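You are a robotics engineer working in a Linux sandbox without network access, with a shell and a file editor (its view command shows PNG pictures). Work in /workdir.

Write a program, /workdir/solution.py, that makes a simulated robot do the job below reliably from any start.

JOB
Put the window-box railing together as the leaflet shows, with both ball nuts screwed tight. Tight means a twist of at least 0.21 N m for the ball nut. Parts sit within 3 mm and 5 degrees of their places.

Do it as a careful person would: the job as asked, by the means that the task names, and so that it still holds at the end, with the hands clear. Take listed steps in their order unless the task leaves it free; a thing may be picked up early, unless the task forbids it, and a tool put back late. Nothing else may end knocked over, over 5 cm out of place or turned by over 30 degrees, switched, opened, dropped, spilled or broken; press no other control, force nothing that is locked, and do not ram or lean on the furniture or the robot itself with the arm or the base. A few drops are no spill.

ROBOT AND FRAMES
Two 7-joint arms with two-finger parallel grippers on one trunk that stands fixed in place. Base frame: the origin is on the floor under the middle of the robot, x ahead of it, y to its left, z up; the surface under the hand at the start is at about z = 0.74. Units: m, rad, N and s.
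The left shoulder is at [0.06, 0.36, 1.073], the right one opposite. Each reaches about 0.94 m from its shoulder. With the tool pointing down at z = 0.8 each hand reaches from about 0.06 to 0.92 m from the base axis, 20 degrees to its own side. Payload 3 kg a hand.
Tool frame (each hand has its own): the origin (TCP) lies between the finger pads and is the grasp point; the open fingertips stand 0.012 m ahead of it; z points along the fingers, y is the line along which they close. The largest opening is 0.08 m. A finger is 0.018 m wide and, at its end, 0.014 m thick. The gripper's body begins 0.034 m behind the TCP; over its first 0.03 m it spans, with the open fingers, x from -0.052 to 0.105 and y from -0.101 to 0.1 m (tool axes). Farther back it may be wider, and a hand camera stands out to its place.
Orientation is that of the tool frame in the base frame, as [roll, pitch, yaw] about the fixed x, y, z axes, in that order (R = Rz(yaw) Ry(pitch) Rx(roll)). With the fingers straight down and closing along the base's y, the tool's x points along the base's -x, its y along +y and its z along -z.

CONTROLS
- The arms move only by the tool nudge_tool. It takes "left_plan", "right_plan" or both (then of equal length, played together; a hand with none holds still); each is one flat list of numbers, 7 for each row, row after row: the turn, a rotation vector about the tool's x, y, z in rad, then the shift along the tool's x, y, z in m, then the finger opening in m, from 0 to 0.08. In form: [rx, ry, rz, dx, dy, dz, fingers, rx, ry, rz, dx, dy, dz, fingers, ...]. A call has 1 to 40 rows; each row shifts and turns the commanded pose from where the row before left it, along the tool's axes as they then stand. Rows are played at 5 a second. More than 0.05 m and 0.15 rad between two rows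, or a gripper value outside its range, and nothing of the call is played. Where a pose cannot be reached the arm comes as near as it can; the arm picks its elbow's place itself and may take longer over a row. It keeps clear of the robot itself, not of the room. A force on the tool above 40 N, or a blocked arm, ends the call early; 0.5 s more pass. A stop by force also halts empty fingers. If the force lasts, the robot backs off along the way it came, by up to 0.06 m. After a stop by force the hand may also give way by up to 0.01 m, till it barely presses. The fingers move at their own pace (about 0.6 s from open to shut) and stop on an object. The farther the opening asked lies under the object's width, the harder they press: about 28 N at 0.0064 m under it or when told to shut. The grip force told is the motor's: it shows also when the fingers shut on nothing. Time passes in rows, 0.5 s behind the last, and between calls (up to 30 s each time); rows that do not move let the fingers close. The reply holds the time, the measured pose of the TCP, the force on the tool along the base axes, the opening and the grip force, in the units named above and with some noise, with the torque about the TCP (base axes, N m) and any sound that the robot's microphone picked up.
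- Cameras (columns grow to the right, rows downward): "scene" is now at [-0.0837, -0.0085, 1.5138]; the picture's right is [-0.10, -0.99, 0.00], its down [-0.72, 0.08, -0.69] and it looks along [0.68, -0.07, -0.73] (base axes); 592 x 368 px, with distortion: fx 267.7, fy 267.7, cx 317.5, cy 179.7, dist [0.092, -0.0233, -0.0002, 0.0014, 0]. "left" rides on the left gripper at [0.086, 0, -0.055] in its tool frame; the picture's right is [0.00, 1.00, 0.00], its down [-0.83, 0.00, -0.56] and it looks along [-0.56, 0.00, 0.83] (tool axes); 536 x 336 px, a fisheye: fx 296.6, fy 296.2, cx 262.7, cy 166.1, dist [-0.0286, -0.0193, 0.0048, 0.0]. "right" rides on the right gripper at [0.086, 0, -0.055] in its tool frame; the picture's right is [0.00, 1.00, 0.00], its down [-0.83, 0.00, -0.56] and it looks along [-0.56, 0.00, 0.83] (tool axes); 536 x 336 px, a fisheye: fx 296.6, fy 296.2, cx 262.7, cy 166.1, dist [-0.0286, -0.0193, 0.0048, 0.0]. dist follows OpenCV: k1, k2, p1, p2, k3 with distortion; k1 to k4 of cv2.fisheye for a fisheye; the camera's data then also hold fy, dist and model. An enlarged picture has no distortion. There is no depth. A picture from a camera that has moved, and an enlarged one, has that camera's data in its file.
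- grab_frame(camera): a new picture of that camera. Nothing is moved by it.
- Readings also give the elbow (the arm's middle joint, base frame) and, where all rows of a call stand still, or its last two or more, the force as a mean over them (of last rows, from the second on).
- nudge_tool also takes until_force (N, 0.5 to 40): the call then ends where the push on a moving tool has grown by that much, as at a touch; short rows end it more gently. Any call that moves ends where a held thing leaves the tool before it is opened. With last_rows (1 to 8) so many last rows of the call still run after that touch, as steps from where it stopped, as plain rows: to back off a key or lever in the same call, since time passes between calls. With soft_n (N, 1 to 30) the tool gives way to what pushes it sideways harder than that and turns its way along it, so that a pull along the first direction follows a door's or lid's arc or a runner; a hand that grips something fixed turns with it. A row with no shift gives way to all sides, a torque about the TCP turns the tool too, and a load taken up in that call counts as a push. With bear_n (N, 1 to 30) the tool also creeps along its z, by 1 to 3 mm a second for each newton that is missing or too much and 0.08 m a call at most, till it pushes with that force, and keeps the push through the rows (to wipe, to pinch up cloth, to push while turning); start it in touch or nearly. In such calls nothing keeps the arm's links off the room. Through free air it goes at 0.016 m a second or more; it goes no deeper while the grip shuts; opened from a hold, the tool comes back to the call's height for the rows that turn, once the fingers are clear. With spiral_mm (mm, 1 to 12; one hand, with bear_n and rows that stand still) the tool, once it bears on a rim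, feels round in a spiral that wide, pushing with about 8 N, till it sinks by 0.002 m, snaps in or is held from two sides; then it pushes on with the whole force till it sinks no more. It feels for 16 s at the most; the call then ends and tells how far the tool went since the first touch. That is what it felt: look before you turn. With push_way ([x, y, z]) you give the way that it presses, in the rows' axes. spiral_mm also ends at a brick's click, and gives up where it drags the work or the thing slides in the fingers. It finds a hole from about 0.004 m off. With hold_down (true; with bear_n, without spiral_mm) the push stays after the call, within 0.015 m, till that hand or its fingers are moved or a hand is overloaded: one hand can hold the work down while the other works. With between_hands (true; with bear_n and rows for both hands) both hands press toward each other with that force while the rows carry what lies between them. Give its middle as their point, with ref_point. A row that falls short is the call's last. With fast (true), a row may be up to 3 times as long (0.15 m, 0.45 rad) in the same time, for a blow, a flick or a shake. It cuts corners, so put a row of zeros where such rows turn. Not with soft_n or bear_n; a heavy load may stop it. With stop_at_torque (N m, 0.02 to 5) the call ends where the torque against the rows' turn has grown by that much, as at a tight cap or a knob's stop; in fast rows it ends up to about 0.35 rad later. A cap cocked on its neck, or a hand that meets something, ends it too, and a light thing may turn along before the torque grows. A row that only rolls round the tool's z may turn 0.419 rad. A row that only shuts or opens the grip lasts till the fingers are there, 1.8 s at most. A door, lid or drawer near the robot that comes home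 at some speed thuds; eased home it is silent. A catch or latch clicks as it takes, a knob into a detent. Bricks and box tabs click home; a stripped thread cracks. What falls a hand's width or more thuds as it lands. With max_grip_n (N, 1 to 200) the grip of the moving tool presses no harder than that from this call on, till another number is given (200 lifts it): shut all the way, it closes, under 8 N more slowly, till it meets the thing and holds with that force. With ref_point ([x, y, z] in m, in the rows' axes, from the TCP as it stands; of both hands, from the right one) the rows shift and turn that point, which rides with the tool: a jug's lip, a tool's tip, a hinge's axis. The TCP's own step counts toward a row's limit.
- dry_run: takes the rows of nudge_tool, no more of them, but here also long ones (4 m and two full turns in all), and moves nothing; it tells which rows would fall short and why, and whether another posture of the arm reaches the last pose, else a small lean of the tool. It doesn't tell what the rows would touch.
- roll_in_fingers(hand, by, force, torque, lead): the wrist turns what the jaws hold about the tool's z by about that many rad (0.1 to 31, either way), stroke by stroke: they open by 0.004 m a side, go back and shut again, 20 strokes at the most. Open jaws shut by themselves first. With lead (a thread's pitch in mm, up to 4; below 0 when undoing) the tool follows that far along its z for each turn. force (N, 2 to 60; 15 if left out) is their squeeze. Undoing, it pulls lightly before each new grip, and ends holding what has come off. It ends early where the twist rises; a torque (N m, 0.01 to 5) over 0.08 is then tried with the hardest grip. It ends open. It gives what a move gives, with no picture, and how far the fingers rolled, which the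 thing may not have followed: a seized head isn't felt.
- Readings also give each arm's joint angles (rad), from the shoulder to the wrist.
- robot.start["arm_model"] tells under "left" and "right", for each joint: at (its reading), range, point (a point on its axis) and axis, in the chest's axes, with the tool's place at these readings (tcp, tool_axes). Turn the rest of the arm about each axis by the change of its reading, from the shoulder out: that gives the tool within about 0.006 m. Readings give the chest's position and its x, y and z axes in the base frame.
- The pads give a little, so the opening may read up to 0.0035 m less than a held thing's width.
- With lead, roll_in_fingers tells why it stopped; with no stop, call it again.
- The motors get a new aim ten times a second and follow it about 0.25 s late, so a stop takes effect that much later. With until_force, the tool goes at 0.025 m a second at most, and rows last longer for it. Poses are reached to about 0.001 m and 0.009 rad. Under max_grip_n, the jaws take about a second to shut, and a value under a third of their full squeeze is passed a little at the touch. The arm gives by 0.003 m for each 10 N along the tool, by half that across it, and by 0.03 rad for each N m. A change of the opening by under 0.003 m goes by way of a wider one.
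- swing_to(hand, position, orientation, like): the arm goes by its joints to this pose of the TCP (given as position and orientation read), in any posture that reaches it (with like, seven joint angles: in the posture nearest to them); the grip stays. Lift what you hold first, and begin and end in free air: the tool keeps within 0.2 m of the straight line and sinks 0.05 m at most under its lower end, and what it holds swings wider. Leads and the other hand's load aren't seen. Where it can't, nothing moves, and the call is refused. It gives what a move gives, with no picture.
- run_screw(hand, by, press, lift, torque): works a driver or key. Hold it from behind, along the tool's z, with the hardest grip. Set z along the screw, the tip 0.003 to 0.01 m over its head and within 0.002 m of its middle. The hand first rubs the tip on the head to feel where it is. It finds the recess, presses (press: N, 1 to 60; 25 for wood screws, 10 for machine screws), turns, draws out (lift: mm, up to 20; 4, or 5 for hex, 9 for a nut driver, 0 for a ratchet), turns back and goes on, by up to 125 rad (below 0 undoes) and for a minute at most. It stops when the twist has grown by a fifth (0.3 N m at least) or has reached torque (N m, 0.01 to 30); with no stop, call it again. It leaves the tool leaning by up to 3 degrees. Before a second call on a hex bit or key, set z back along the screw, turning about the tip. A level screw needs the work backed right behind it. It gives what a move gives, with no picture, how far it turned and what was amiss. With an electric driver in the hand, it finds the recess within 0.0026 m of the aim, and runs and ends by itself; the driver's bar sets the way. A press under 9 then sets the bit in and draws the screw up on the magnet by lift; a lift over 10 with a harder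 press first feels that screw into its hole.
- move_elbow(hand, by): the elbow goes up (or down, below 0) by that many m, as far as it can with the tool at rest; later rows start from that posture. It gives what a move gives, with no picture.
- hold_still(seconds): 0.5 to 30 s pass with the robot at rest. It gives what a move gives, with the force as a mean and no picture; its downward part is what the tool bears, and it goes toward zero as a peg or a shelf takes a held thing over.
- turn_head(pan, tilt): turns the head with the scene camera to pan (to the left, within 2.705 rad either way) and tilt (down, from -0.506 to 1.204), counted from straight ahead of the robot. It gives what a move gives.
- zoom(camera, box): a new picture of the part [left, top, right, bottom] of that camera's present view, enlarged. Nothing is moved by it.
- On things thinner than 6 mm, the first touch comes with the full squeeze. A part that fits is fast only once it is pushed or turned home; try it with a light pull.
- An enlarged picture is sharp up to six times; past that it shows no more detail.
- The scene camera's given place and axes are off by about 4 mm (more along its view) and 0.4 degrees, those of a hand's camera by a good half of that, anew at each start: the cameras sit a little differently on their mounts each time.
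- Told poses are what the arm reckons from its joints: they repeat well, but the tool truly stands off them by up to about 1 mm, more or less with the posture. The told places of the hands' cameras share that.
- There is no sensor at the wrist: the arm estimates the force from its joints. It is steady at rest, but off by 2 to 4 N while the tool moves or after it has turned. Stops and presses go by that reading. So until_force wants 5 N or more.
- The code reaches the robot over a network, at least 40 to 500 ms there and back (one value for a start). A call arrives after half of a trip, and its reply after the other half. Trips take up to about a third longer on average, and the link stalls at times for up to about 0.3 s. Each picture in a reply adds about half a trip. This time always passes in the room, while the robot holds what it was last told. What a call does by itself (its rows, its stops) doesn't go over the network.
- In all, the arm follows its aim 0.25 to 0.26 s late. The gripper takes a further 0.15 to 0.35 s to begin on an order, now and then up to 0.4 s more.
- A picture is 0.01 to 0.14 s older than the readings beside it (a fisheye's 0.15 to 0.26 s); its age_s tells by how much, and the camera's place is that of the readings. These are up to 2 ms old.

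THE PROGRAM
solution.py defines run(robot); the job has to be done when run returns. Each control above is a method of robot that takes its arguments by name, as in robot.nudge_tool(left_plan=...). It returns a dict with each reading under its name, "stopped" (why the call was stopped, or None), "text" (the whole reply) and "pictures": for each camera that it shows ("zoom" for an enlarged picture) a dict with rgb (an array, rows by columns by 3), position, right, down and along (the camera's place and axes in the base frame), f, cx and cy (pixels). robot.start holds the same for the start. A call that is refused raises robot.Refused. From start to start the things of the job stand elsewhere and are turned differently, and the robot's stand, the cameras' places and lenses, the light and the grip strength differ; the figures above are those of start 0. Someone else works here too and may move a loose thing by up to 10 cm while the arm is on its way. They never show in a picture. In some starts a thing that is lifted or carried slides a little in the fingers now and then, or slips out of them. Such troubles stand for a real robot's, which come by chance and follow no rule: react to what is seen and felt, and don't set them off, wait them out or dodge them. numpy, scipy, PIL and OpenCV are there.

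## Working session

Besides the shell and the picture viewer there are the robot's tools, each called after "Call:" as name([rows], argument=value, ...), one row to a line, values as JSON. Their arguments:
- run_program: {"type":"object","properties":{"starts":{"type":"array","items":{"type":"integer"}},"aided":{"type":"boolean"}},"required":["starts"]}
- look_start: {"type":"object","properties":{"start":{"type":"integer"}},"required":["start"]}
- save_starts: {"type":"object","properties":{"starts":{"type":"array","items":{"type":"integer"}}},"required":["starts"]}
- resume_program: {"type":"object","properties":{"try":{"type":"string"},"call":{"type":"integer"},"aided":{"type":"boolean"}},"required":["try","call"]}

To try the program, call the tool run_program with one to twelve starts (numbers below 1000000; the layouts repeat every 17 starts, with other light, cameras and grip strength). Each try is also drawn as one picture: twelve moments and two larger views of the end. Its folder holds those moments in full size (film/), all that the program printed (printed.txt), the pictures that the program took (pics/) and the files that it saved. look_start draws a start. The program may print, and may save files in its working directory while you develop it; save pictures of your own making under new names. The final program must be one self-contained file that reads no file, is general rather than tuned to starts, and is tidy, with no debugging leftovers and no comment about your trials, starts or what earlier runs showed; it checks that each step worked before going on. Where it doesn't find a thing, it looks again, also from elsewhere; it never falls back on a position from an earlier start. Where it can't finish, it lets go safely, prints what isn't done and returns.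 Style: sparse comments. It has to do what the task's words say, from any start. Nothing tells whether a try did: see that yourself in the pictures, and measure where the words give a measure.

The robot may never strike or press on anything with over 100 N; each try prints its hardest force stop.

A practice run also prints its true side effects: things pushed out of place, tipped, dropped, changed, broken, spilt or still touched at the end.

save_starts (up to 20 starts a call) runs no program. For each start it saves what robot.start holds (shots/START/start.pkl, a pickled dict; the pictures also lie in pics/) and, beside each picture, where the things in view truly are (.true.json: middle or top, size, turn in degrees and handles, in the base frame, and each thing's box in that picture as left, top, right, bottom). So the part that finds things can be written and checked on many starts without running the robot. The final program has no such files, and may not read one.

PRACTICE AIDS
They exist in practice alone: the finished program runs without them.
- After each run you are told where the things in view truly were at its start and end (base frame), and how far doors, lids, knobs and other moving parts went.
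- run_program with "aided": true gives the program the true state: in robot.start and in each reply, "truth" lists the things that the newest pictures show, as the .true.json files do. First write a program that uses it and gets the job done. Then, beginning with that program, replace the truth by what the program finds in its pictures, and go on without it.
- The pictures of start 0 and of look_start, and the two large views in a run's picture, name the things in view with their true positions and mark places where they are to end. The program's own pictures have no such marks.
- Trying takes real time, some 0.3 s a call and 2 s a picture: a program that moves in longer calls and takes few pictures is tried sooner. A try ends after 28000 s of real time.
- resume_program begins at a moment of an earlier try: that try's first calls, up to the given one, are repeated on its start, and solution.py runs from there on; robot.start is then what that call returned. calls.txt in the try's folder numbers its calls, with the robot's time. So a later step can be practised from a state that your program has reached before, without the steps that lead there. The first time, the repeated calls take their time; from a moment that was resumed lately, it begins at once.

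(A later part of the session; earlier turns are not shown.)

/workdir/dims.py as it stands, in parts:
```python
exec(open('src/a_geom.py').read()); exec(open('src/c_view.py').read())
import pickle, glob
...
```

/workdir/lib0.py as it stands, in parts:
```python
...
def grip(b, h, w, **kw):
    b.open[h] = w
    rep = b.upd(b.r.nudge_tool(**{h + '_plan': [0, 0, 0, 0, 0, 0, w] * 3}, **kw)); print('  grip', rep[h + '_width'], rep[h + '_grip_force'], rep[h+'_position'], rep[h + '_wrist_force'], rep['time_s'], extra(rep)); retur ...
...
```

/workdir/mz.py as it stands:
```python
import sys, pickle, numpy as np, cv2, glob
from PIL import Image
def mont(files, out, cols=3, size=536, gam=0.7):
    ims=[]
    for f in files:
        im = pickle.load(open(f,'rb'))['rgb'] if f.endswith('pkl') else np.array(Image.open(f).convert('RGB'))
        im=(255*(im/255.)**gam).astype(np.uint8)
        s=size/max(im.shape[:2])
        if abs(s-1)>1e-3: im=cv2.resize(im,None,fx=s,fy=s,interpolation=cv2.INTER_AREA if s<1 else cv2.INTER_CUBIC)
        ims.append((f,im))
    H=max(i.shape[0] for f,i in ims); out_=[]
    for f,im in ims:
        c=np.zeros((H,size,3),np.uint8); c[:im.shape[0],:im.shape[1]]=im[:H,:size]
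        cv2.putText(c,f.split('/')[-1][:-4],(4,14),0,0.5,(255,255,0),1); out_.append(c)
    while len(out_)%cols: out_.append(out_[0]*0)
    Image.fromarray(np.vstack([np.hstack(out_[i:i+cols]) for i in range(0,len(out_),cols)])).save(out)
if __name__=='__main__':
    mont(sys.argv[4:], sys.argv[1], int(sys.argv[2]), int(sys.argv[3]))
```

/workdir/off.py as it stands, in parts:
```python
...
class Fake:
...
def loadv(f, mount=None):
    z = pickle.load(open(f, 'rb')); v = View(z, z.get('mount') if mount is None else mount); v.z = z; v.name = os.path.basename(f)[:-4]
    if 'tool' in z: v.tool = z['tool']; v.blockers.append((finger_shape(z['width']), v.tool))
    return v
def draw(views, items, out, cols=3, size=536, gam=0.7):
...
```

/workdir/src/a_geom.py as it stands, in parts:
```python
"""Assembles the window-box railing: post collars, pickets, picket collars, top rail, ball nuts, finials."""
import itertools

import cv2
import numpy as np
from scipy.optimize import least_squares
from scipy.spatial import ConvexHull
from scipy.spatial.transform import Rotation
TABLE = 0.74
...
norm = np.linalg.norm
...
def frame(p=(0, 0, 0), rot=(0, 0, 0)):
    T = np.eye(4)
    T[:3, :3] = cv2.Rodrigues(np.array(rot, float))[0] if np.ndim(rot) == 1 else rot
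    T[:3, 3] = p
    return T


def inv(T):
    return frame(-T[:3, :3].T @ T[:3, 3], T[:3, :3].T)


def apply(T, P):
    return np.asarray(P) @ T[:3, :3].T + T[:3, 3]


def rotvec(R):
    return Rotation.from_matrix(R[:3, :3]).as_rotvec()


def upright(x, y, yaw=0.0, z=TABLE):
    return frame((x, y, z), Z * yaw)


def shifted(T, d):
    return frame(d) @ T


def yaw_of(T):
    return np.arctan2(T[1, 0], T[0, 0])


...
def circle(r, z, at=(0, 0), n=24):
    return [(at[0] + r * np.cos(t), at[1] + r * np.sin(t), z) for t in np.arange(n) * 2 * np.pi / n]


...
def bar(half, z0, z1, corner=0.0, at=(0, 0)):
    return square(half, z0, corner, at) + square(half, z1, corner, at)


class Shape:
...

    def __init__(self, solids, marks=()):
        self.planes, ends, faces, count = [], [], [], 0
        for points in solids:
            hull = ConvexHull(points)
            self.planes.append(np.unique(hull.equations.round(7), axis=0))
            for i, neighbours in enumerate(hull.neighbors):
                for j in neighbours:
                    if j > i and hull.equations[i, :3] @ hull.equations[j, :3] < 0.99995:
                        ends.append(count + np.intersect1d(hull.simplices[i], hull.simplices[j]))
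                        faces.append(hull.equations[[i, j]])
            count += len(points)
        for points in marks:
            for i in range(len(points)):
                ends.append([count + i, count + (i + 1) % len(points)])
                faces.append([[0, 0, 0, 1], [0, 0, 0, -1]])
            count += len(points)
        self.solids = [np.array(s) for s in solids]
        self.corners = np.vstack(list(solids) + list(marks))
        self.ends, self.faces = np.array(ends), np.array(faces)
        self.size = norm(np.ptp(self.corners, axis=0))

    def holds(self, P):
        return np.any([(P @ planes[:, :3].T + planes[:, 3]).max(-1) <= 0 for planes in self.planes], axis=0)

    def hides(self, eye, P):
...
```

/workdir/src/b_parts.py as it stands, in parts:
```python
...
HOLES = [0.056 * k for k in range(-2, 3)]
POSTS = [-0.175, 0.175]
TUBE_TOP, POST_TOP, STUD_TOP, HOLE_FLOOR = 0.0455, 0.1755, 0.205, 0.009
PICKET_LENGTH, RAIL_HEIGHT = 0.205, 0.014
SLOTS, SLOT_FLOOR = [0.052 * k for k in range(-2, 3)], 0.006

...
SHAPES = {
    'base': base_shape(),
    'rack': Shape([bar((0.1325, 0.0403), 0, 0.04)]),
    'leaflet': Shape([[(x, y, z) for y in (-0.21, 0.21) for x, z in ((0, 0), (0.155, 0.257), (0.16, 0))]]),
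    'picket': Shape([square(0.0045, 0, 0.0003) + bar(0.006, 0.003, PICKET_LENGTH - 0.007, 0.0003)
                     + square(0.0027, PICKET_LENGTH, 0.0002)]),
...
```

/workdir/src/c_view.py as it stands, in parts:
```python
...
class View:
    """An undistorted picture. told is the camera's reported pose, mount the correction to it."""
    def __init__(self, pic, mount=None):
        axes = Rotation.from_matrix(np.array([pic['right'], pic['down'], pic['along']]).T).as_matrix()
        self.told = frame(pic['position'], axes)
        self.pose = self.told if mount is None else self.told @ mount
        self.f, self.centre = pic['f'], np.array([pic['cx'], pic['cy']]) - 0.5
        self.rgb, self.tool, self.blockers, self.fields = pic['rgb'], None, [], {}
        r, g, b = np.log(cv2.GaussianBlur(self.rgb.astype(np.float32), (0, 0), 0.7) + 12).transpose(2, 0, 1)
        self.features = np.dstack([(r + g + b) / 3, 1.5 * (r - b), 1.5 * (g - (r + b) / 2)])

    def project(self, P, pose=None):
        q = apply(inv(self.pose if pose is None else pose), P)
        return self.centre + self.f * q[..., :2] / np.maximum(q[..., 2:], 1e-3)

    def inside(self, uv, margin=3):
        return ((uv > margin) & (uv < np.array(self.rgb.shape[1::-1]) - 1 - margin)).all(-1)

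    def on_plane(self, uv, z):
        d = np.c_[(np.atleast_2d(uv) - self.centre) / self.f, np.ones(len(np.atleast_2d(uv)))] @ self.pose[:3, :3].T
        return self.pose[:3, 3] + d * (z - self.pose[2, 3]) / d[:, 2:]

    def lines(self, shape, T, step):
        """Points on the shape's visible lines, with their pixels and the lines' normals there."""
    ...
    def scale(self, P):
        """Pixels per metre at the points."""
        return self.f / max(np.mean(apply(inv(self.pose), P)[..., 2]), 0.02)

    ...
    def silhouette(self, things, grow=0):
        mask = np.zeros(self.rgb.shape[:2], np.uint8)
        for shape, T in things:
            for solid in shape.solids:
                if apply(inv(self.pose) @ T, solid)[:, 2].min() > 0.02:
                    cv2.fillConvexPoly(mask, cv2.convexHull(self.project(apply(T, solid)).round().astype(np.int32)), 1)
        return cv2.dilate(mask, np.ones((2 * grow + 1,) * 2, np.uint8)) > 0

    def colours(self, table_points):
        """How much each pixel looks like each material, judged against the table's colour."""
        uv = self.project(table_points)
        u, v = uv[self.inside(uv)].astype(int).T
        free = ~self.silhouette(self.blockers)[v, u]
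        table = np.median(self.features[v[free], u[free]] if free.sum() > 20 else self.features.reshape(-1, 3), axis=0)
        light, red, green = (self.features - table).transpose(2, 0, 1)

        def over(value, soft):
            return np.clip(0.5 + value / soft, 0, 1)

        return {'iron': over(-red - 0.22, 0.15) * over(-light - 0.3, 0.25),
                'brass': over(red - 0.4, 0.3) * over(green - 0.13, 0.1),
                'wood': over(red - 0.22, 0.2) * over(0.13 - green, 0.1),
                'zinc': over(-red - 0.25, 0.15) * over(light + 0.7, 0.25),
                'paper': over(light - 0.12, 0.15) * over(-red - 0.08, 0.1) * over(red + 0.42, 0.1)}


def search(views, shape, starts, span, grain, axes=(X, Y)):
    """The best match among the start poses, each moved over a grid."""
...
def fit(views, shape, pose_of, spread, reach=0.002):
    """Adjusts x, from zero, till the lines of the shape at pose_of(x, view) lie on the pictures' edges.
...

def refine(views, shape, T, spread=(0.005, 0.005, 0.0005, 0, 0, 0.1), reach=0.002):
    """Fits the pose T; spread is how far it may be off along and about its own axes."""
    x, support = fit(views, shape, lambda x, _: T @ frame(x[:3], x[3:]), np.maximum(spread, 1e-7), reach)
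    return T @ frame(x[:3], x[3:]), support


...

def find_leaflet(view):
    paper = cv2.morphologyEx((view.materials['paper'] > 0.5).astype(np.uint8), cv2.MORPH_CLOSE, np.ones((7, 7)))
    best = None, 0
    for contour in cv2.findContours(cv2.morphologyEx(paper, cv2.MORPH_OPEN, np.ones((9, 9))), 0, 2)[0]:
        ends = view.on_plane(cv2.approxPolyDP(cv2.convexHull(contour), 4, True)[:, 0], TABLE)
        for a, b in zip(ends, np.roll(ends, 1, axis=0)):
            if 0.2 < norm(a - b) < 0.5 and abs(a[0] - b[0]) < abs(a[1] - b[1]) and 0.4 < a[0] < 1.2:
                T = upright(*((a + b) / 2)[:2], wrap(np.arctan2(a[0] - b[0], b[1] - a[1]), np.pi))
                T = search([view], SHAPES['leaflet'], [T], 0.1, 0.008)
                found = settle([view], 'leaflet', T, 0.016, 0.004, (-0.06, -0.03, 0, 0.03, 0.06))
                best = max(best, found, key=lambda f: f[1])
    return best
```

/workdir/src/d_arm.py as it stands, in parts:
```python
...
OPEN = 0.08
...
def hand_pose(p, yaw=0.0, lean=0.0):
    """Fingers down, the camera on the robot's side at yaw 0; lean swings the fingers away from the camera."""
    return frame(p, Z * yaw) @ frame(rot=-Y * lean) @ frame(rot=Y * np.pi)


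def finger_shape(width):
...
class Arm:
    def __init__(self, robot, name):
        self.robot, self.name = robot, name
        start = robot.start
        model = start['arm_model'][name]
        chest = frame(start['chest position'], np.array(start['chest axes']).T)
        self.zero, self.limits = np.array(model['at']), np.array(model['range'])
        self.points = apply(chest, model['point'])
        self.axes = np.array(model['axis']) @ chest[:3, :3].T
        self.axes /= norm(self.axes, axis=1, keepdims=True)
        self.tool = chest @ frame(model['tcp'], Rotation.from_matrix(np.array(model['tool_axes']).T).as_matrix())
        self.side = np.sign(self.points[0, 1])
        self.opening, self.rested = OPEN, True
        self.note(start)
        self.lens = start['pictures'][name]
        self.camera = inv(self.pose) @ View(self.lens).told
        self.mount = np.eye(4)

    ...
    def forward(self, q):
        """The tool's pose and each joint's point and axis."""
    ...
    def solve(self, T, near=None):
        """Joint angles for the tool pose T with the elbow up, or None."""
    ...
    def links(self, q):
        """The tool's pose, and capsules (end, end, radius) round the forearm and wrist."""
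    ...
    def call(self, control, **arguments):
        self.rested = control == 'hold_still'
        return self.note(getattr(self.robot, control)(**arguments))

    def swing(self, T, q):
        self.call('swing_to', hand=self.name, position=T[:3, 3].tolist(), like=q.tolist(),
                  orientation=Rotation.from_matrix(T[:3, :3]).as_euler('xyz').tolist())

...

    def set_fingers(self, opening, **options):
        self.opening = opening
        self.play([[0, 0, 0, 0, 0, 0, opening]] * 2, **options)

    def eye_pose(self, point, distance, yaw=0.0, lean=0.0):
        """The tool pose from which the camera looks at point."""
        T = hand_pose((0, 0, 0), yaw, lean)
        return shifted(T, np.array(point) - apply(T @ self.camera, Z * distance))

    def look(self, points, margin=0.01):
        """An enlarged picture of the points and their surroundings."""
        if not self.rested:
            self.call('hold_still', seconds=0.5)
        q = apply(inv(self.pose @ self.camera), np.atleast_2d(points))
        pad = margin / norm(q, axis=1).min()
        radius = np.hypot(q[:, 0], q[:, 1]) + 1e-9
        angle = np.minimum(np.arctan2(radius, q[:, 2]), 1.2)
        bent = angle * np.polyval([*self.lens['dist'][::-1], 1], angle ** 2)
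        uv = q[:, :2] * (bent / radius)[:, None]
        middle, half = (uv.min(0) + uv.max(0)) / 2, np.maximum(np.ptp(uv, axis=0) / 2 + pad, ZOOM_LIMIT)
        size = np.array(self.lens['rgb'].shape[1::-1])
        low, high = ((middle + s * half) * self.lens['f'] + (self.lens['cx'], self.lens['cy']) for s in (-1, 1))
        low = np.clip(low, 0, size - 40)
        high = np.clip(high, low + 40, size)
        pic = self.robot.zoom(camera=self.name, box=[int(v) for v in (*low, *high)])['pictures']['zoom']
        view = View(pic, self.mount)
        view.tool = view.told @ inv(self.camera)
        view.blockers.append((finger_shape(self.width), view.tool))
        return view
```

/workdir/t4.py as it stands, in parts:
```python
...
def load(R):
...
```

View /workdir/pics/a.png

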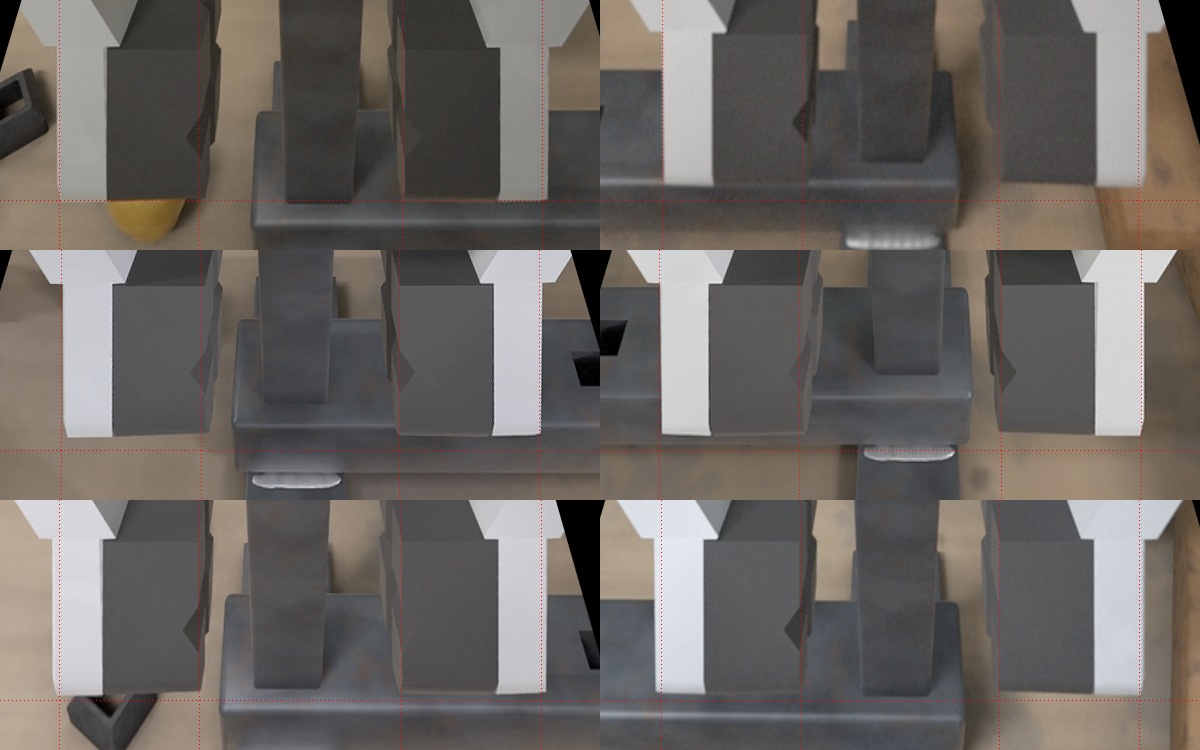

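```bash
cd /workdir && df -h . | tail -1 && cat runs/005_start0/printed.txt | cut -c1-420 | tail -32; python3 - <<'EOF'
import pickle
s = pickle.load(open('/workdir/shots/0/start.pkl','rb'))
print(s.keys()); print(s['arm_model']['left']['range'])
EOF
```

```text
/dev/vda        252G  1.7G   80G   2% /
  err [ 0.2  0.8 -0.2] [ 1.4  4.1 -5. ] [-0.5, 0.1, 0.8] 65.1 None
  err [-0.1 -0.9 -0.1] [ 1.4  4.1 -5. ] [0.4, 1.7, 1.6] 66.0 None
  grip 0.0252 27.6 [0.496, -0.0128, 0.7533] [-0.3, -0.6, 1.0] 68.2 []
  err [-1.1  0.5  0.7] [-1.6 -1.2 -0. ] [0.6, 1.3, -1.1] 70.7 None
  err [ 0.3 -0.8  0.5] [ 3.6 -3.   0.6] [-0.6, -0.1, 0.2] 72.8 None
  err [0.3 0.5 0.3] [-3.6 -2.  -1.6] [-0.1, 0.1, -0.6] 73.7 None
  err [-0.9 -0.4  0. ] [-1.6  0.  -1.6] [0.5, -1.0, -0.1] 74.6 None
time_s: 78.4
left_position: [0.6903, 0.1626, 0.9301]
left_orientation: [3.136, 0.0, -3.136]
left_wrist_force: [0.0, 2.7, 0.4]
left_wrist_torque: [-0.37, 0.02, 0.13]
left_width: 0.0252
left_grip_force: 28.1
left_joint angles: [-1.836, -1.222, 1.705, 1.669, 1.229, 1.41, -0.307]
left_elbow: [0.2182, 0.0907, 1.171]
right_position: [0.451, -0.3511, 1.1008]
right_orientation: [-3.142, -0.002, -3.135]
right_wrist_force: [0.2, 0.2, 0.0]
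right_wrist_torque: [-0.06, 0.12, 0.04]
right_width: 0.0801
right_grip_force: 0.1
right_joint angles: [-0.73, -0.646, 0.651, 2.478, 0.396, 1.232, -0.328]
right_elbow: [-0.009, -0.231, 1.365]
left joints allow a turn about the tool's z of: [3.665, -2.269]
chest position: [-0.0001, -0.0001, 1.0731]
chest axes: [[1.0, 0.0, 0.0], [0.0, 1.0, 0.0], [0.0, 0.0, 1.0]]
head pan, tilt: [-0.105, 0.815]
  grip 0.0451 0.0 [0.6904, 0.1627, 0.9299] [-0.4, 1.7, -0.3] 80.5 ['heard: thud']
  err [0.6 0.  0.1] [ 5.6  5.  -3.6] [1.5, 0.9, -1.1] 82.4 None
  TRUE {'name': 'small collar', 'centre': [0.69, 0.162, 0.794], 'size': [0.026, 0.026, 0.017], 'yaw': -176.0, 'tilt': 0, 'foot_top_z': [0.786, 0.803]}
  TRUE {'name': 'picket', 'centre': [0.69, 0.162, 0.851], 'size': [0.012, 0.012, 0.205], 'yaw': -90.0, 'tilt': 0, 'foot_top_z': [0.749, 0.954]}
dict_keys(['stopped', 'text', 'time_s', 'left_position', 'left_orientation', 'left_wrist_force', 'left_wrist_torque', 'left_width', 'left_grip_force', 'left_joint angles', 'left_elbow', 'right_position', 'right_orientation', 'right_wrist_force', 'right_wrist_torque', 'right_width', 'right_grip_force', 'right_joint angles', 'right_elbow', 'chest position', 'chest axes', 'head pan, tilt', 'pictures', 'arm_model'])
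[[-2.86234, 2.86234], [-1.72788, 1.72788], [-2.86234, 2.86234], [0.10472, 3.03687], [-2.86234, 2.86234], [-0.57596, 3.12414], [-3.64774, 2.07694]]
```

```bash
cd /workdir && python3 - <<'EOF'
import re
p='src/a_geom.py'; s=open(p).read()
s=s.replace('''    def __init__(self, solids, marks=()):
        self.planes, ends, faces, count = [], [], [], 0
        for points in solids:
            hull = ConvexHull(points)
''','''    def __init__(self, solids, marks=(), spacing=0.006):
        self.planes, ends, faces, dots, count = [], [], [], [], 0
        for points in solids:
            hull = ConvexHull(points)
            for corners in hull.points[hull.simplices]:
                n = int(2 * norm(np.ptp(corners, axis=0)) / spacing) + 1
                i, j = np.triu_indices(n + 1)
                dots.append(np.c_[i, j - i, n - j] @ corners / n)
''')
s=s.replace('''        self.size = norm(np.ptp(self.corners, axis=0))
''','''        self.size = norm(np.ptp(self.corners, axis=0))
        dots = np.vstack([self.corners] + dots)
        self.dots = dots[np.unique((dots / (spacing, spacing, spacing / 3)).round(), axis=0, return_index=True)[1]]
''')
open(p,'w').write(s)

p='src/b_parts.py'; s=open(p).read()
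s=s.replace("((0, 0), (0.155, 0.257), (0.16, 0))]]),","((0, 0), (0.155, 0.257), (0.16, 0))]], spacing=0.02),")
s=s.replace('''SLOTS, SLOT_FLOOR''','''PICKET_TOP, RAIL_TOP = HOLE_FLOOR + PICKET_LENGTH, POST_TOP + RAIL_HEIGHT
SLOTS, SLOT_FLOOR''')
s+='''

# places: along the base; seat: height of the part's foot when home; entry: height at which it meets the work;
# release: height at which it is let go; grip: height of the grasp on the part; turns: how many ways it fits.
Kind = namedtuple('Kind', 'places seat entry release grip width turns material')
KIT = {
    'post collar': Kind(POSTS, TUBE_TOP, STUD_TOP, STUD_TOP - 0.0425, 0.006, 0.0388, 4, 'iron'),
    'picket': Kind(HOLES, HOLE_FLOOR, TUBE_TOP, HOLE_FLOOR, PICKET_LENGTH - 0.015, 0.012, 4, 'zinc'),
    'picket collar': Kind(HOLES, TUBE_TOP, PICKET_TOP, PICKET_TOP - 0.0425, 0.006, 0.026, 4, 'iron'),
    'rail': Kind([0.0], POST_TOP, PICKET_TOP, POST_TOP, 0.007, 0.03, 2, 'iron'),
    'ball nut': Kind(POSTS, RAIL_TOP, STUD_TOP, RAIL_TOP, 0.0225, 0.032, 8, 'brass'),
    'finial': Kind(HOLES, RAIL_TOP, PICKET_TOP, RAIL_TOP, 0.027, 0.022, 4, 'brass'),
}


class Thing:
    def __init__(self, kind, pose):
        self.kind, self.shape, self.pose = kind, SHAPES[kind], pose

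    @property
    def corners(self):
        return apply(self.pose, self.shape.corners)

    @property
    def middle(self):
        return apply(self.pose, (self.shape.corners.min(0) + self.shape.corners.max(0)) / 2)
'''
open(p,'w').write(s)
p='src/a_geom.py'; s=open(p).read()
s=s.replace("import itertools\n","import itertools\nfrom collections import namedtuple\n").replace("from scipy.optimize import least_squares\n","")
open(p,'w').write(s)
EOF
python3 -c "
from off import *
for k,s in SHAPES.items(): print(k, len(s.dots))
"; python3 mz.py pics/a.png 3 530 runs/005_start0/film/0[3-8]*.png
```

```text
base 6098
rack 3554
leaflet 2000
picket 578
rail 1470
post collar 290
picket collar 158
finial 377
ball nut 327
```

View /workdir/pics/a.png

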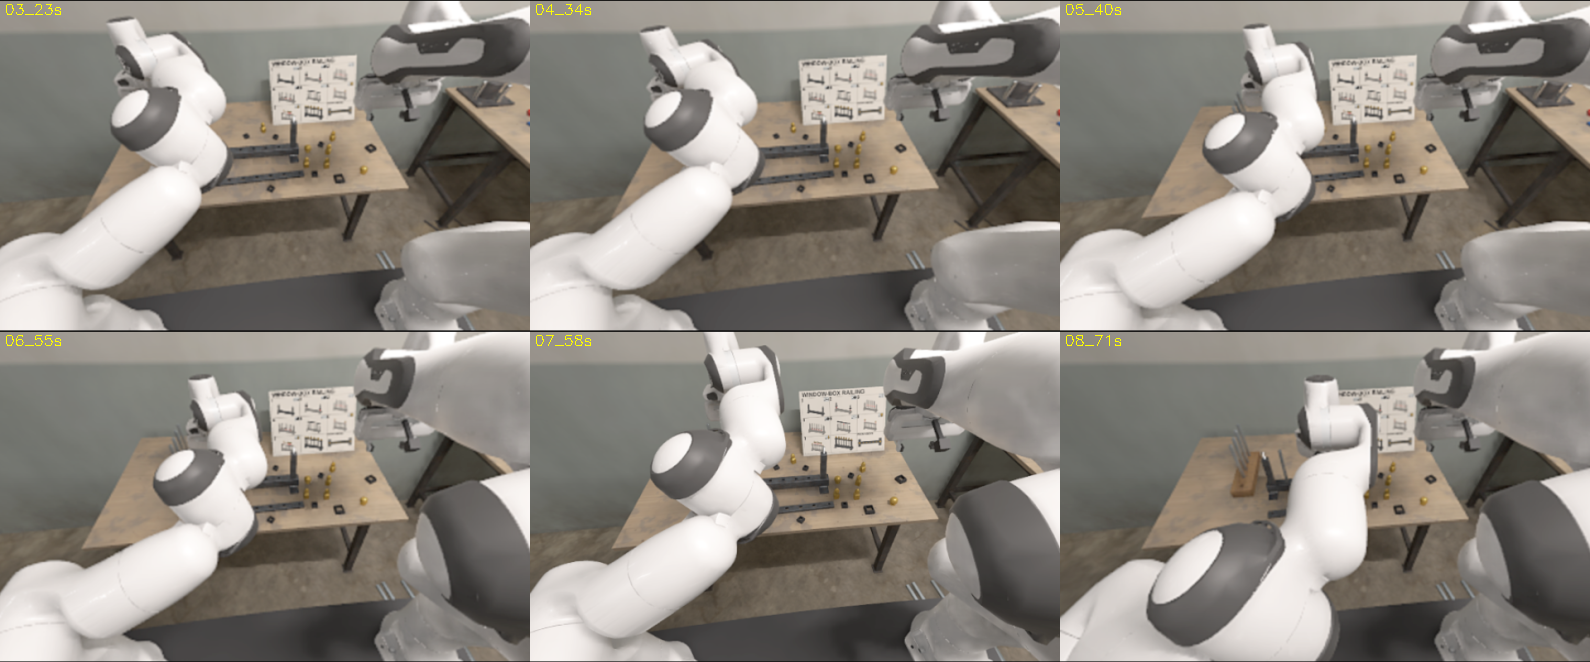

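```bash
cd /workdir && python3 - <<'EOF'
p='src/c_view.py'; s=open(p).read()
i=s.index("def refine("); j=s.index("def find_leaflet(")
s=s[:i]+'''def refine(views, shape, T, spread=(0.005, 0.005, 0.0005, 0, 0, 0.1), reach=0.002, about=(0, 0, 0)):
    """Fits the pose T; spread is how far it may be off along its own axes and round them at the point about."""
    def pose_of(x, _=None):
        return T @ frame(about + x[:3], x[3:]) @ frame(-np.array(about))

    x, support = fit(views, shape, pose_of, np.maximum(spread, 1e-7), reach)
    return pose_of(x), support


def calibrate(views, base):
    """The camera's place on its mount and the base's pose, from pictures of the base taken from many sides."""
    mount = np.eye(4)
    for reach in (0.008, 0.004, 0.002, 0.001):
        x, support = fit(views, SHAPES['base'],
                         lambda x, v: v.pose @ inv(v.pose @ frame(x[:3], x[3:6])) @ base @ frame((*x[6:8], 0), Z * x[8]),
                         [0.002] * 3 + [0.004] * 3 + [0.005, 0.005, 0.02], reach)
        mount, base = mount @ frame(x[:3], x[3:6]), base @ frame((*x[6:8], 0), Z * x[8])
        for view in views:
            view.pose = view.told @ mount
    return mount, base, support


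# ---------------------------------------------------------------- finding things on the table

CELL, CORNER, CELLS = 0.002, np.array([0.2, -0.85]), (450, 850)
LOOKS = {'base': ('iron', (0.04, 0.1, 0.16)), 'rack': ('wood', (0.01, 0.035)), 'rail': ('iron', (0.012,)),
         'post collar': ('iron', (0.005, 0.012)), 'picket collar': ('iron', (0.005, 0.012)),
         'finial': ('brass', (0.005, 0.02, 0.04)), 'ball nut': ('brass', (0.02,))}


def table_grid(centre, half):
    return np.array([(centre[0] + x, centre[1] + y, TABLE) for x in np.arange(-half[0], half[0], 0.02)
                     for y in np.arange(-half[1], half[1], 0.02)])


def layer(views, material, z):
    """The material's share in all pictures of each cell of the level plane at height z."""
    total, count = np.zeros(CELLS, np.float32), np.zeros(CELLS, np.float32)
    cells = np.array([[0, CELL, CORNER[0]], [CELL, 0, CORNER[1]], [0, 0, TABLE + z], [0, 0, 1]])
    for view in views:
        lens = np.array([[view.f, 0, view.centre[0]], [0, view.f, view.centre[1]], [0, 0, 1]])
        seen = np.dstack([view.materials[material] * view.free, view.free]).astype(np.float32)
        flat = cv2.warpPerspective(seen, lens @ inv(view.pose)[:3] @ cells, CELLS[::-1],
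                                   flags=cv2.INTER_LINEAR | cv2.WARP_INVERSE_MAP)
        total, count = total + flat[..., 0], count + flat[..., 1]
    return total / np.maximum(count, 0.5)


def candidates(views, kind, yaws, number):
    """Poses where the kind's cross sections are filled with its material and their surroundings are not."""
    shape, (material, heights) = SHAPES[kind], LOOKS[kind]
    layers = [layer(views, material, z) for z in heights]
    half = int(np.abs(shape.corners[:, :2]).max() * 1.3 / CELL) + 8
    grid = np.mgrid[-half:half + 1, -half:half + 1].transpose(1, 2, 0) * CELL
    kernels = []
    for z in heights:
        inner = shape.holds(np.dstack([grid, np.full(grid.shape[:2], z)]))
        far = cv2.distanceTransform((~inner).astype(np.uint8), cv2.DIST_L2, 3)
        ring = (far > 2) & (far < 7)
        kernels.append((inner / inner.sum() - 0.8 * ring / ring.sum()).astype(np.float32) / len(heights))
    turns = [cv2.getRotationMatrix2D((half, half), np.degrees(yaw), 1) for yaw in yaws]
    scores = [sum(cv2.filter2D(filled, -1, cv2.warpAffine(k, turn, k.shape)) for filled, k in zip(layers, kernels))
              for turn in turns]
    best, which, poses = np.max(scores, axis=0), np.argmax(scores, axis=0), []
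    while len(poses) < number and best.max() > 0.2:
        i, j = np.unravel_index(np.argmax(best), CELLS)
        poses.append(upright(*(CORNER + CELL * np.array([i, j])), yaws[which[i, j]]))
        cv2.circle(best, (int(j), int(i)), 12, 0, -1)
    return poses


def prepare(views, table_points, known):
    for view in views:
        view.materials = view.colours(table_points)
        view.blockers = view.hand + [(thing.shape, thing.pose) for thing in known]
        view.free = ~(view.silhouette(view.hand, 8) | view.silhouette(view.blockers, 3))


def settle(views, kind, T, span, grain, turns):
    shape = SHAPES[kind]
    T = search(views, shape, [T @ frame(rot=Z * a) for a in turns], span, grain)
    return refine(views, shape, T, (0.005, 0.005, 0, 0, 0, 0.1), 1.5 * grain)


def likeness(views, thing):
    """How much of the thing's outline is filled with its material, and how little of the margin round it."""
    inner, outer = [], []
    for view in views:
        body = view.silhouette([(thing.shape, thing.pose)])
        gap = int(0.002 * view.scale(thing.middle)) + 2
        near, far = (view.silhouette([(thing.shape, thing.pose)], n * gap) for n in (1, 2))
        material = view.materials[LOOKS[thing.kind][0]]
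        inner.append(material[body & view.free])
        outer.append(material[far & ~near & view.free])
    inner, outer = np.concatenate(inner), np.concatenate(outer)
    return inner.mean() - outer.mean() if len(inner) and len(outer) else 0


def find(views, kind, number):
    """Things of the kind that the pictures may show, each with a score up to 1."""
    large = SHAPES[kind].size > 0.1
    yaws = np.arange(-1.57, 1.57, 0.06) if large else [0] if kind == 'ball nut' else np.arange(0, 1.57, 0.2)
    turns = np.arange(-0.06, 0.061, 0.02) if large else [0] if kind == 'ball nut' else np.arange(-0.8, 0.79, 0.16)
    found = []
    for T in candidates(views, kind, yaws, number):
        showing = [v for v in views if v.shows(Thing(kind, T)) > (0.25 if large else 0.6)]
        if showing:
            T, support = settle(showing, kind, T, *((0.021, 0.003) if large else (0.005, 0.001)), turns)
            thing = Thing(kind, T)
            found.append((support * min(1, likeness(showing, thing) / 0.55), thing))
    return sorted(found, key=lambda f: -f[0])


'''+s[j:]
s=s.replace("self.rgb, self.tool, self.blockers, self.fields = pic['rgb'], None, [], {}","self.rgb, self.hand, self.blockers, self.fields = pic['rgb'], [], [], {}")
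s=s.replace("free = ~self.silhouette(self.blockers)[v, u]","free = ~self.silhouette(self.hand)[v, u]")
s=s.replace('''    def on_plane(self''','''    def shows(self, thing):
        """The share of the thing that lies in the picture and behind nothing known."""
        P = apply(thing.pose, thing.shape.dots[::len(thing.shape.dots) // 60])
        seen = self.inside(self.project(P))
        for other, pose in self.blockers:
            seen &= ~other.hides(apply(inv(pose), self.pose[:3, 3]), apply(inv(pose), P))
        return seen.mean()

    def on_plane(self''')
s=s.replace('''                'paper':''','''                'table': over(0.3 - abs(light), 0.1) * over(0.2 - np.hypot(red, green), 0.08),
                'paper':''')
open(p,'w').write(s)

p='src/d_arm.py'; s=open(p).read()
s=s.replace("        view.blockers.append((finger_shape(self.width), view.tool))\n","        view.hand = view.blockers = [(finger_shape(self.width), view.tool)]\n")
s=s.replace('''    def set_fingers(''','''    def home_in(self, T, point=(0, 0, 0), within=0.0005):
        """Goes to T and corrects till the point, given in the tool's frame, is truly at its place."""
        for _ in range(5):
            stopped = self.move(T)
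            if stopped or (norm((apply(self.pose, point) - apply(T, point))[:2]) < within
                           and norm(rotvec(inv(self.pose) @ T)) < 0.012):
                return stopped

    def set_fingers(''')
open(p,'w').write(s)

open('src/e_plan.py','w').write('''

# ---------------------------------------------------------------- planning

PALM = np.array([[(-0.021, -0.102, -0.1), (0.021, 0.102, -0.034)], [(-0.033, -0.07, -0.11), (0.033, 0.07, -0.06)],
                 [(-0.053, -0.04, -0.09), (-0.02, 0.04, -0.046)], [(0.02, -0.02, -0.09), (0.094, 0.02, -0.049)],
                 [(0.02, -0.02, -0.09), (0.106, 0.02, -0.06)]])
PALM_CORNERS = np.array([corner for box in PALM for corner in itertools.product(*box.T)])
LEANS = [0.0] + [s * a for a in (0.15, 0.3, 0.42, 0.55, 0.7) for s in (1, -1)]
Move = namedtuple('Move', 'cost arm part source goal grasp opening')


class Trouble(Exception):
    """A step did not go as planned."""


def hand_boxes(opening, load=None):
    """Boxes round the hand, its fingers and what it holds, in the tool's frame."""
    w = opening / 2
    finger = np.array([[(-0.009, w, -0.007), (0.009, w + 0.0145, 0.012)],
                       [(-0.01, w + 0.005, -0.02), (0.01, w + 0.021, -0.007)],
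                       [(-0.0105, w + 0.005, -0.036), (0.0105, w + 0.027, -0.02)]])
    boxes = [PALM, finger, np.sort(finger * (1, -1, 1), axis=1)]
    if load is not None:
        for piece in np.array_split(load[np.argsort(load[:, np.argmax(np.ptp(load, axis=0))])], 4):
            boxes.append([[piece.min(0), piece.max(0)]])
    return np.concatenate(boxes)


def box_gap(P, boxes):
    return norm(np.maximum(0, np.maximum(boxes[:, 0] - P[:, None], P[:, None] - boxes[:, 1])), axis=2).min(initial=1)


def cloud(things):
    return np.vstack([apply(thing.pose, thing.shape.dots) for thing in things])


def gap(arm, q, boxes, dots):
    """The arm's least distance from the dots and the table at the joint angles q, exact up to 0.04 m."""
    T, capsules = arm.links(q)
    P = apply(inv(T), dots)
    P = P[((P > np.minimum(boxes.min((0, 1)), -0.11) - 0.04) & (P < np.maximum(boxes.max((0, 1)), 0.09) + 0.04)).all(1)]
    wrist = np.hypot(np.maximum(np.hypot(P[:, 0], P[:, 1]) - 0.088, 0), np.maximum(abs(P[:, 2] + 0.13) - 0.025, 0))
    least = min(box_gap(P, boxes), wrist.min(initial=1), apply(T, PALM_CORNERS)[:, 2].min() - TABLE - 0.002)
    for a, b, radius in capsules:
        P = dots[dots[:, 2] > min(a[2], b[2]) - radius - 0.05] - a
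        along = np.clip(P @ (b - a) / ((b - a) @ (b - a)), 0, 1)
        least = min(least, norm(P - along[:, None] * (b - a), axis=1).min(initial=1) - radius - 0.01,
                    min(a[2], b[2]) - radius - TABLE)
    return least


def path_gap(arm, postures, boxes, dots, enough=0.0):
    """The least gap on the way through the postures, or the first one found under enough."""
    least = 1
    for a, b in zip(postures, postures[1:]):
        length = norm(arm.forward(a)[0][:3, 3] - arm.forward(b)[0][:3, 3]) + 0.15 * np.abs(a - b).max()
        for t in np.linspace(0, 1, int(length / 0.025) + 2):
            least = min(least, gap(arm, a + t * (b - a), boxes, dots))
            if least < enough:
                return least
    return least


def postures_for(arm, poses, near=None):
    """Joint angles for the poses, if one leads smoothly to the next."""
    postures = [near]
    for T in poses:
        q = arm.solve(T, postures[-1])
        if q is None or (postures[-1] is not None and np.abs(q - postures[-1]).max() > 2):
            return None
        postures.append(q)
    return postures[1:]


def path_cost(arm, poses, boxes, dots):
    """What speaks against taking the hand through the poses; infinite where it can't be done."""
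    postures = postures_for(arm, poses)
    least = path_gap(arm, postures, boxes, dots, 0.0028) if postures else 0
    if least < 0.0028:
        return np.inf
    q = postures[0]
    return 40 * max(0, 0.014 - least) + 0.03 * (q[6] - arm.limits[6].mean()) ** 2 + 1.5 * max(0, 0.95 - q[3])


def grasp_for(kind, lean):
    """The tool's pose in the part's frame, closing along the part's x, the fingertips clear of the table."""
    T = hand_pose((0, 0, KIT[kind].grip), np.pi / 2, lean)
    lowest = T[2, 3] - 0.012 * np.cos(lean) - 0.009 * abs(np.sin(lean))
    return T @ frame(-Z * max(0, 0.002 - lowest) / np.cos(lean))


def variants(kind, T):
    return [T @ frame(rot=Z * 2 * np.pi * k / KIT[kind].turns) for k in range(KIT[kind].turns)]


def overlook(T):
    """The tool pose T drawn back along the fingers till the hand is above the work."""
    return T @ frame(Z * max(1.0 - T[2, 3], 0.09) / T[2, 2])


def lift_for(kind):
    return 0.05 if kind == 'picket' else 0.015


def best_pick(arm, part, grasp, dots):
    """The cost, the part's pose as the grasp sees it and the fingers' opening."""
    options = [(np.inf, None, None)]
    for source in variants(part.kind, part.pose):
        T = source @ grasp
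        if postures_for(arm, [T, shifted(T, Z * lift_for(part.kind))]):
            for spare, penalty in ((0.02, 0), (0.01, 0.1)):
                opening = KIT[part.kind].width + spare
                cost = path_cost(arm, [T, overlook(T)], hand_boxes(opening), dots) + penalty
                options.append((cost, source, opening))
                if cost < 0.3:
                    break
    return min(options, key=lambda option: option[0])


def best_put(arm, kind, goal, rise, grasp, dots):
    """The cost and the part's pose at the goal as the grasp sees it. A view across the railing is the best."""
    boxes = hand_boxes(KIT[kind].width + 0.01)
    return min(((path_cost(arm, [T @ grasp, shifted(T, Z * rise) @ grasp], boxes, dots) + 0.15 * abs(T[1, 1]), T)
                for T in variants(kind, goal)), key=lambda option: option[0])


def best_move(arms, part, goal, rise, dots, leans=LEANS, limit=np.inf):
    """The easiest way for one of the arms to carry the part to the goal, or None."""
    best = None
    for lean in leans:
        for arm in arms:
            cost = 1.5 * abs(lean) + 0.1 * arm.parked
            grasp = grasp_for(part.kind, lean)
            if cost < limit:
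                put, end = best_put(arm, part.kind, goal, rise, grasp, dots)
                if cost + put < limit:
                    pick, source, opening = best_pick(arm, part, grasp, dots)
                    if cost + put + pick < limit:
                        limit = cost + put + pick
                        best = Move(limit, arm, part, source, end, grasp, opening)
    return best


def way_up(arm, T, q, height, boxes, dots):
    """A pose with the hand at the height, straight away from T through free air, and its joint angles."""
    if height <= T[2, 3]:
        return T, q
    inward = (arm.points[0] - T[:3, 3]) * (1, 1, 0)
    inward /= norm(inward)
    enough = min(0.004, gap(arm, q, boxes, dots) - 0.001)
    for way in (Z, T[:3, 2] / T[2, 2], Z + 0.3 * inward, Z + 0.6 * inward, Z + inward):
        poses = [shifted(T, way * t * (height - T[2, 3])) for t in (0.5, 1)]
        postures = postures_for(arm, poses, q)
        if postures and path_gap(arm, [q] + postures, boxes, dots, enough) >= enough:
            return poses[1], postures[1]
    return None
''')

open('src/f_job.py','w').write('''

# ---------------------------------------------------------------- the job

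SURVEY = {'right': [(-0.1, -0.22), (-0.1, -0.46), (0.11, -0.46), (0.13, -0.2), (0.15, -0.03)],
          'left': [(-0.1, 0.05), (-0.1, 0.42), (0.11, 0.36), (0.15, 0.08)]}


class Job:
    def __init__(self, robot):
        self.robot = robot
        self.arms = [Arm(robot, 'right'), Arm(robot, 'left')]
        self.base = self.rack = self.leaflet = self.bare = None
        self.loose, self.fitted = [], {}

    # ---- what is where

    def things(self, but=()):
        everything = [self.base, self.rack, self.leaflet, *self.loose, *self.fitted.values()]
        return [thing for thing in everything if thing is not None and thing not in but]

    def place(self, kind, y, level='seat'):
        return self.base.pose @ frame((0, y, getattr(KIT[kind], level)))

    def missing(self):
        have = [thing.kind for thing in self.things()]
        return {kind: len(KIT[kind].places) - have.count(kind) for kind in KIT if len(KIT[kind].places) > have.count(kind)}

    def prepare(self, views, but=()):
        prepare(views, table_grid(self.base.pose[:2, 3] if self.base else (0.62, 0), (0.21, 0.5)), self.things(but))
        return views

    def scene_views(self, pan, tilt):
        self.robot.turn_head(pan=pan, tilt=tilt)
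        self.robot.hold_still(seconds=0.5)
        lens = self.robot.start['pictures']['scene']
        boxes = [np.array([left, -0.4, left + 0.9, 0.4]) * lens['f'] + [lens['cx'], lens['cy']] * 2 for left in (-0.7, -0.2)]
        return self.prepare([View(self.robot.zoom(camera='scene', box=[int(v) for v in box])['pictures']['zoom'])
                             for box in boxes])

    def find_work(self):
        """Finds the base and the leaflet with the head's camera."""
        for pan, tilt in ((0, 0.72), (-0.2, 0.62), (0.2, 0.85), (0.45, 0.7), (-0.45, 0.75)):
            views = self.scene_views(pan, tilt)
            if self.base is None:
                self.base = next((base for score, base in find(views, 'base', 3) if score > 0.5), None)
            pose, support = max((find_leaflet(view) for view in views), key=lambda found: found[1])
            if self.leaflet is None and support > 0.35:
                self.leaflet = Thing('leaflet', pose)
            if self.base and self.leaflet:
                return
        if self.base is None:
            raise Trouble('the base is not in sight')

    def survey_view(self, arm, spot, distance=0.45):
        for lean in (-0.3, -0.15, 0, 0.15, 0.3):
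            T = arm.eye_pose((*spot[:2], TABLE), distance, 0, lean)
            T = shifted(T, Z * max(0, 1.07 - T[2, 3]))
            if arm.solve(T) is not None:
                self.travel(arm, T)
                return [arm.look((*spot[:2], TABLE), 0.2)]
        return []

    def get_bearings(self, arm):
        """Looks over the arm's side of the table, and at the base from all round to calibrate the hand's camera."""
        arm.opening = OPEN
        views = sum((self.survey_view(arm, apply(self.base.pose, (*spot, 0))) for spot in SURVEY[arm.name]), [])
        base, _ = settle([v for v in views if v.shows(self.base) > 0.3], 'base', self.base.pose, 0.021, 0.003, (-0.02, 0, 0.02))
        y, close = arm.side * POSTS[1], []
        post = [(0, y, STUD_TOP), (0, y, 0.02), (0, 0.65 * y, TUBE_TOP)]
        for yaw, lean in ((0, 0.35), (1.2, 0), (0, 0), (-1.2, 0), (-2.4, 0)):
            T = hand_pose(apply(base, (0, y, 0.3)), yaw * arm.side, lean)
            if arm.solve(T) is not None:
                self.travel(arm, T)
                close.append(arm.look(apply(base, post), 0.015))
        arm.mount, base, support = calibrate(close + views, base)
        if support < 0.5:
            raise Trouble('the base cannot be measured')
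        self.base.pose = base
        return views

    def find_pickets(self, views):
        for x in SLOTS:
            picket = Thing('picket', self.rack.pose @ frame((x, 0, SLOT_FLOOR)))
            if all(norm(picket.middle - other.middle) > 0.02 for other in self.loose):
                showing = [v for v in self.prepare(views) if v.shows(picket) > 0.4]
                picket.pose, support = refine(showing, picket.shape, picket.pose, (0.002, 0.002, 0, 0.01, 0.01, 0), 0.003)
                if support > 0.4:
                    self.loose.append(picket)

    def take_stock(self, views):
        """Adds what the pictures show of the things that are missing."""
        if self.rack is None:
            self.rack = next((rack for score, rack in find(self.prepare(views), 'rack', 2) if score > 0.3), None)
        if self.rack and 'picket' in self.missing():
            self.find_pickets(views)
        for kinds in (['rail'], ['post collar', 'ball nut', 'picket collar', 'finial']):
            self.prepare(views)
            found = sum((find(views, kind, count + 3) for kind, count in self.missing().items() if kind in kinds), [])
            for score, thing in sorted(found, key=lambda f: -f[0]):
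                alone = box_gap(apply(inv(thing.pose), cloud(self.things())), thing.shape.bounds * 0.7) > 0
                if score > 0.45 and thing.kind in self.missing() and alone:
                    self.loose.append(thing)

    def survey(self):
        for arm in self.arms:
            self.park(arm)
        self.find_work()
        views = sum((self.get_bearings(arm) for arm in self.arms), [])
        self.take_stock(views)
        self.bare = layer(self.prepare(views), 'table', 0)

    def look_round(self, near):
        """Looks for missing parts, first where they were seen last."""
        spots = [(arm, apply(self.base.pose, (*spot, 0))) for arm in self.arms for spot in SURVEY[arm.name]]
        spots += [(arm, spot + (0.05, -0.07 * arm.side, 0)) for arm, spot in spots]
        nearest = min(self.arms, key=lambda arm: norm(arm.points[0] - near) + 0.15 * arm.parked)
        views = []
        for arm, spot in [(nearest, near)] + sorted(spots, key=lambda s: norm(s[1] - near)):
            if not self.missing():
                return
            views = views[-2:] + self.survey_view(arm, spot, 0.38)
            if views:
                self.take_stock(views)

    # ---- getting about

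    def park(self, arm):
        if not arm.parked:
            self.fly(arm, hand_pose((0.3, arm.side * 0.62, 1.15), arm.side * 0.6))
            arm.parked = True

    def travel(self, arm, T):
        for other in self.arms:
            if other is not arm:
                self.park(other)
        arm.parked = False
        self.fly(arm, T)

    def fly(self, arm, T):
        """Rises as far as needed, swings over and comes down to T."""
        q = arm.solve(T)
        if q is None:
            raise Trouble('a place is out of reach')
        things = self.things([arm.held])
        dots = cloud(things) if things else np.zeros((0, 3))
        boxes = hand_boxes(max(arm.width, arm.opening), None if arm.held is None else apply(arm.grip, arm.held.shape.dots))
        for height in (0, 1.0, 1.04, 1.08, 1.13, 1.18, 1.23, 1.28):
            start = way_up(arm, arm.pose, arm.joints, height, boxes, dots)
            end = way_up(arm, T, q, height, boxes, dots)
            if start and end and path_gap(arm, [start[1], end[1]], boxes, dots, 0.025) >= 0.025:
                if start[0] is not arm.pose:
                    arm.go(start[0])
                try:
                    arm.swing(*end)
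                except self.robot.Refused:
                    continue
                if end[0] is not T:
                    arm.go(T)
                return
        raise Trouble('there is no free way for the arm')

    # ---- picking and placing

    def take(self, move):
        arm, part, kit = move.arm, move.part, KIT[move.part.kind]
        self.travel(arm, overlook(move.source @ move.grasp))
        arm.opening = move.opening
        view, = self.prepare([arm.look(part.corners, 0.02)], [part])
        if part.kind == 'picket':
            seen, support = refine([view], part.shape, move.source, (0.001, 0.001, 0, 0.01, 0.01, 0.02), 0.004)
        else:
            turns = (0,) if part.kind == 'ball nut' else np.arange(-2, 3) * 0.004 / part.shape.size
            seen, support = settle([view], part.kind, move.source, 0.006, 0.001, turns)
            if part.kind == 'ball nut':
                seen = frame(seen[:3, 3], move.source[:3, :3])
        if support < 0.45:
            self.loose.remove(part)
            raise Trouble(f'a {part.kind} is not where it was')
        part.pose = seen
        T = seen @ move.grasp
        arm.home_in(T @ frame(-Z * 0.05), within=0.003)
        arm.move(T, step=0.02, until_force=8)
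        if norm(arm.pose[:3, 3] - T[:3, 3]) > 0.004:
            arm.move(overlook(T))
            self.loose.remove(part)
            raise Trouble(f'the fingers met something at a {part.kind}')
        if norm(arm.pose[:3, 3] - T[:3, 3]) > 0.001:
            arm.move(T, until_force=8)
        arm.set_fingers(0)
        if not -0.004 < arm.width - kit.width < 0.003:
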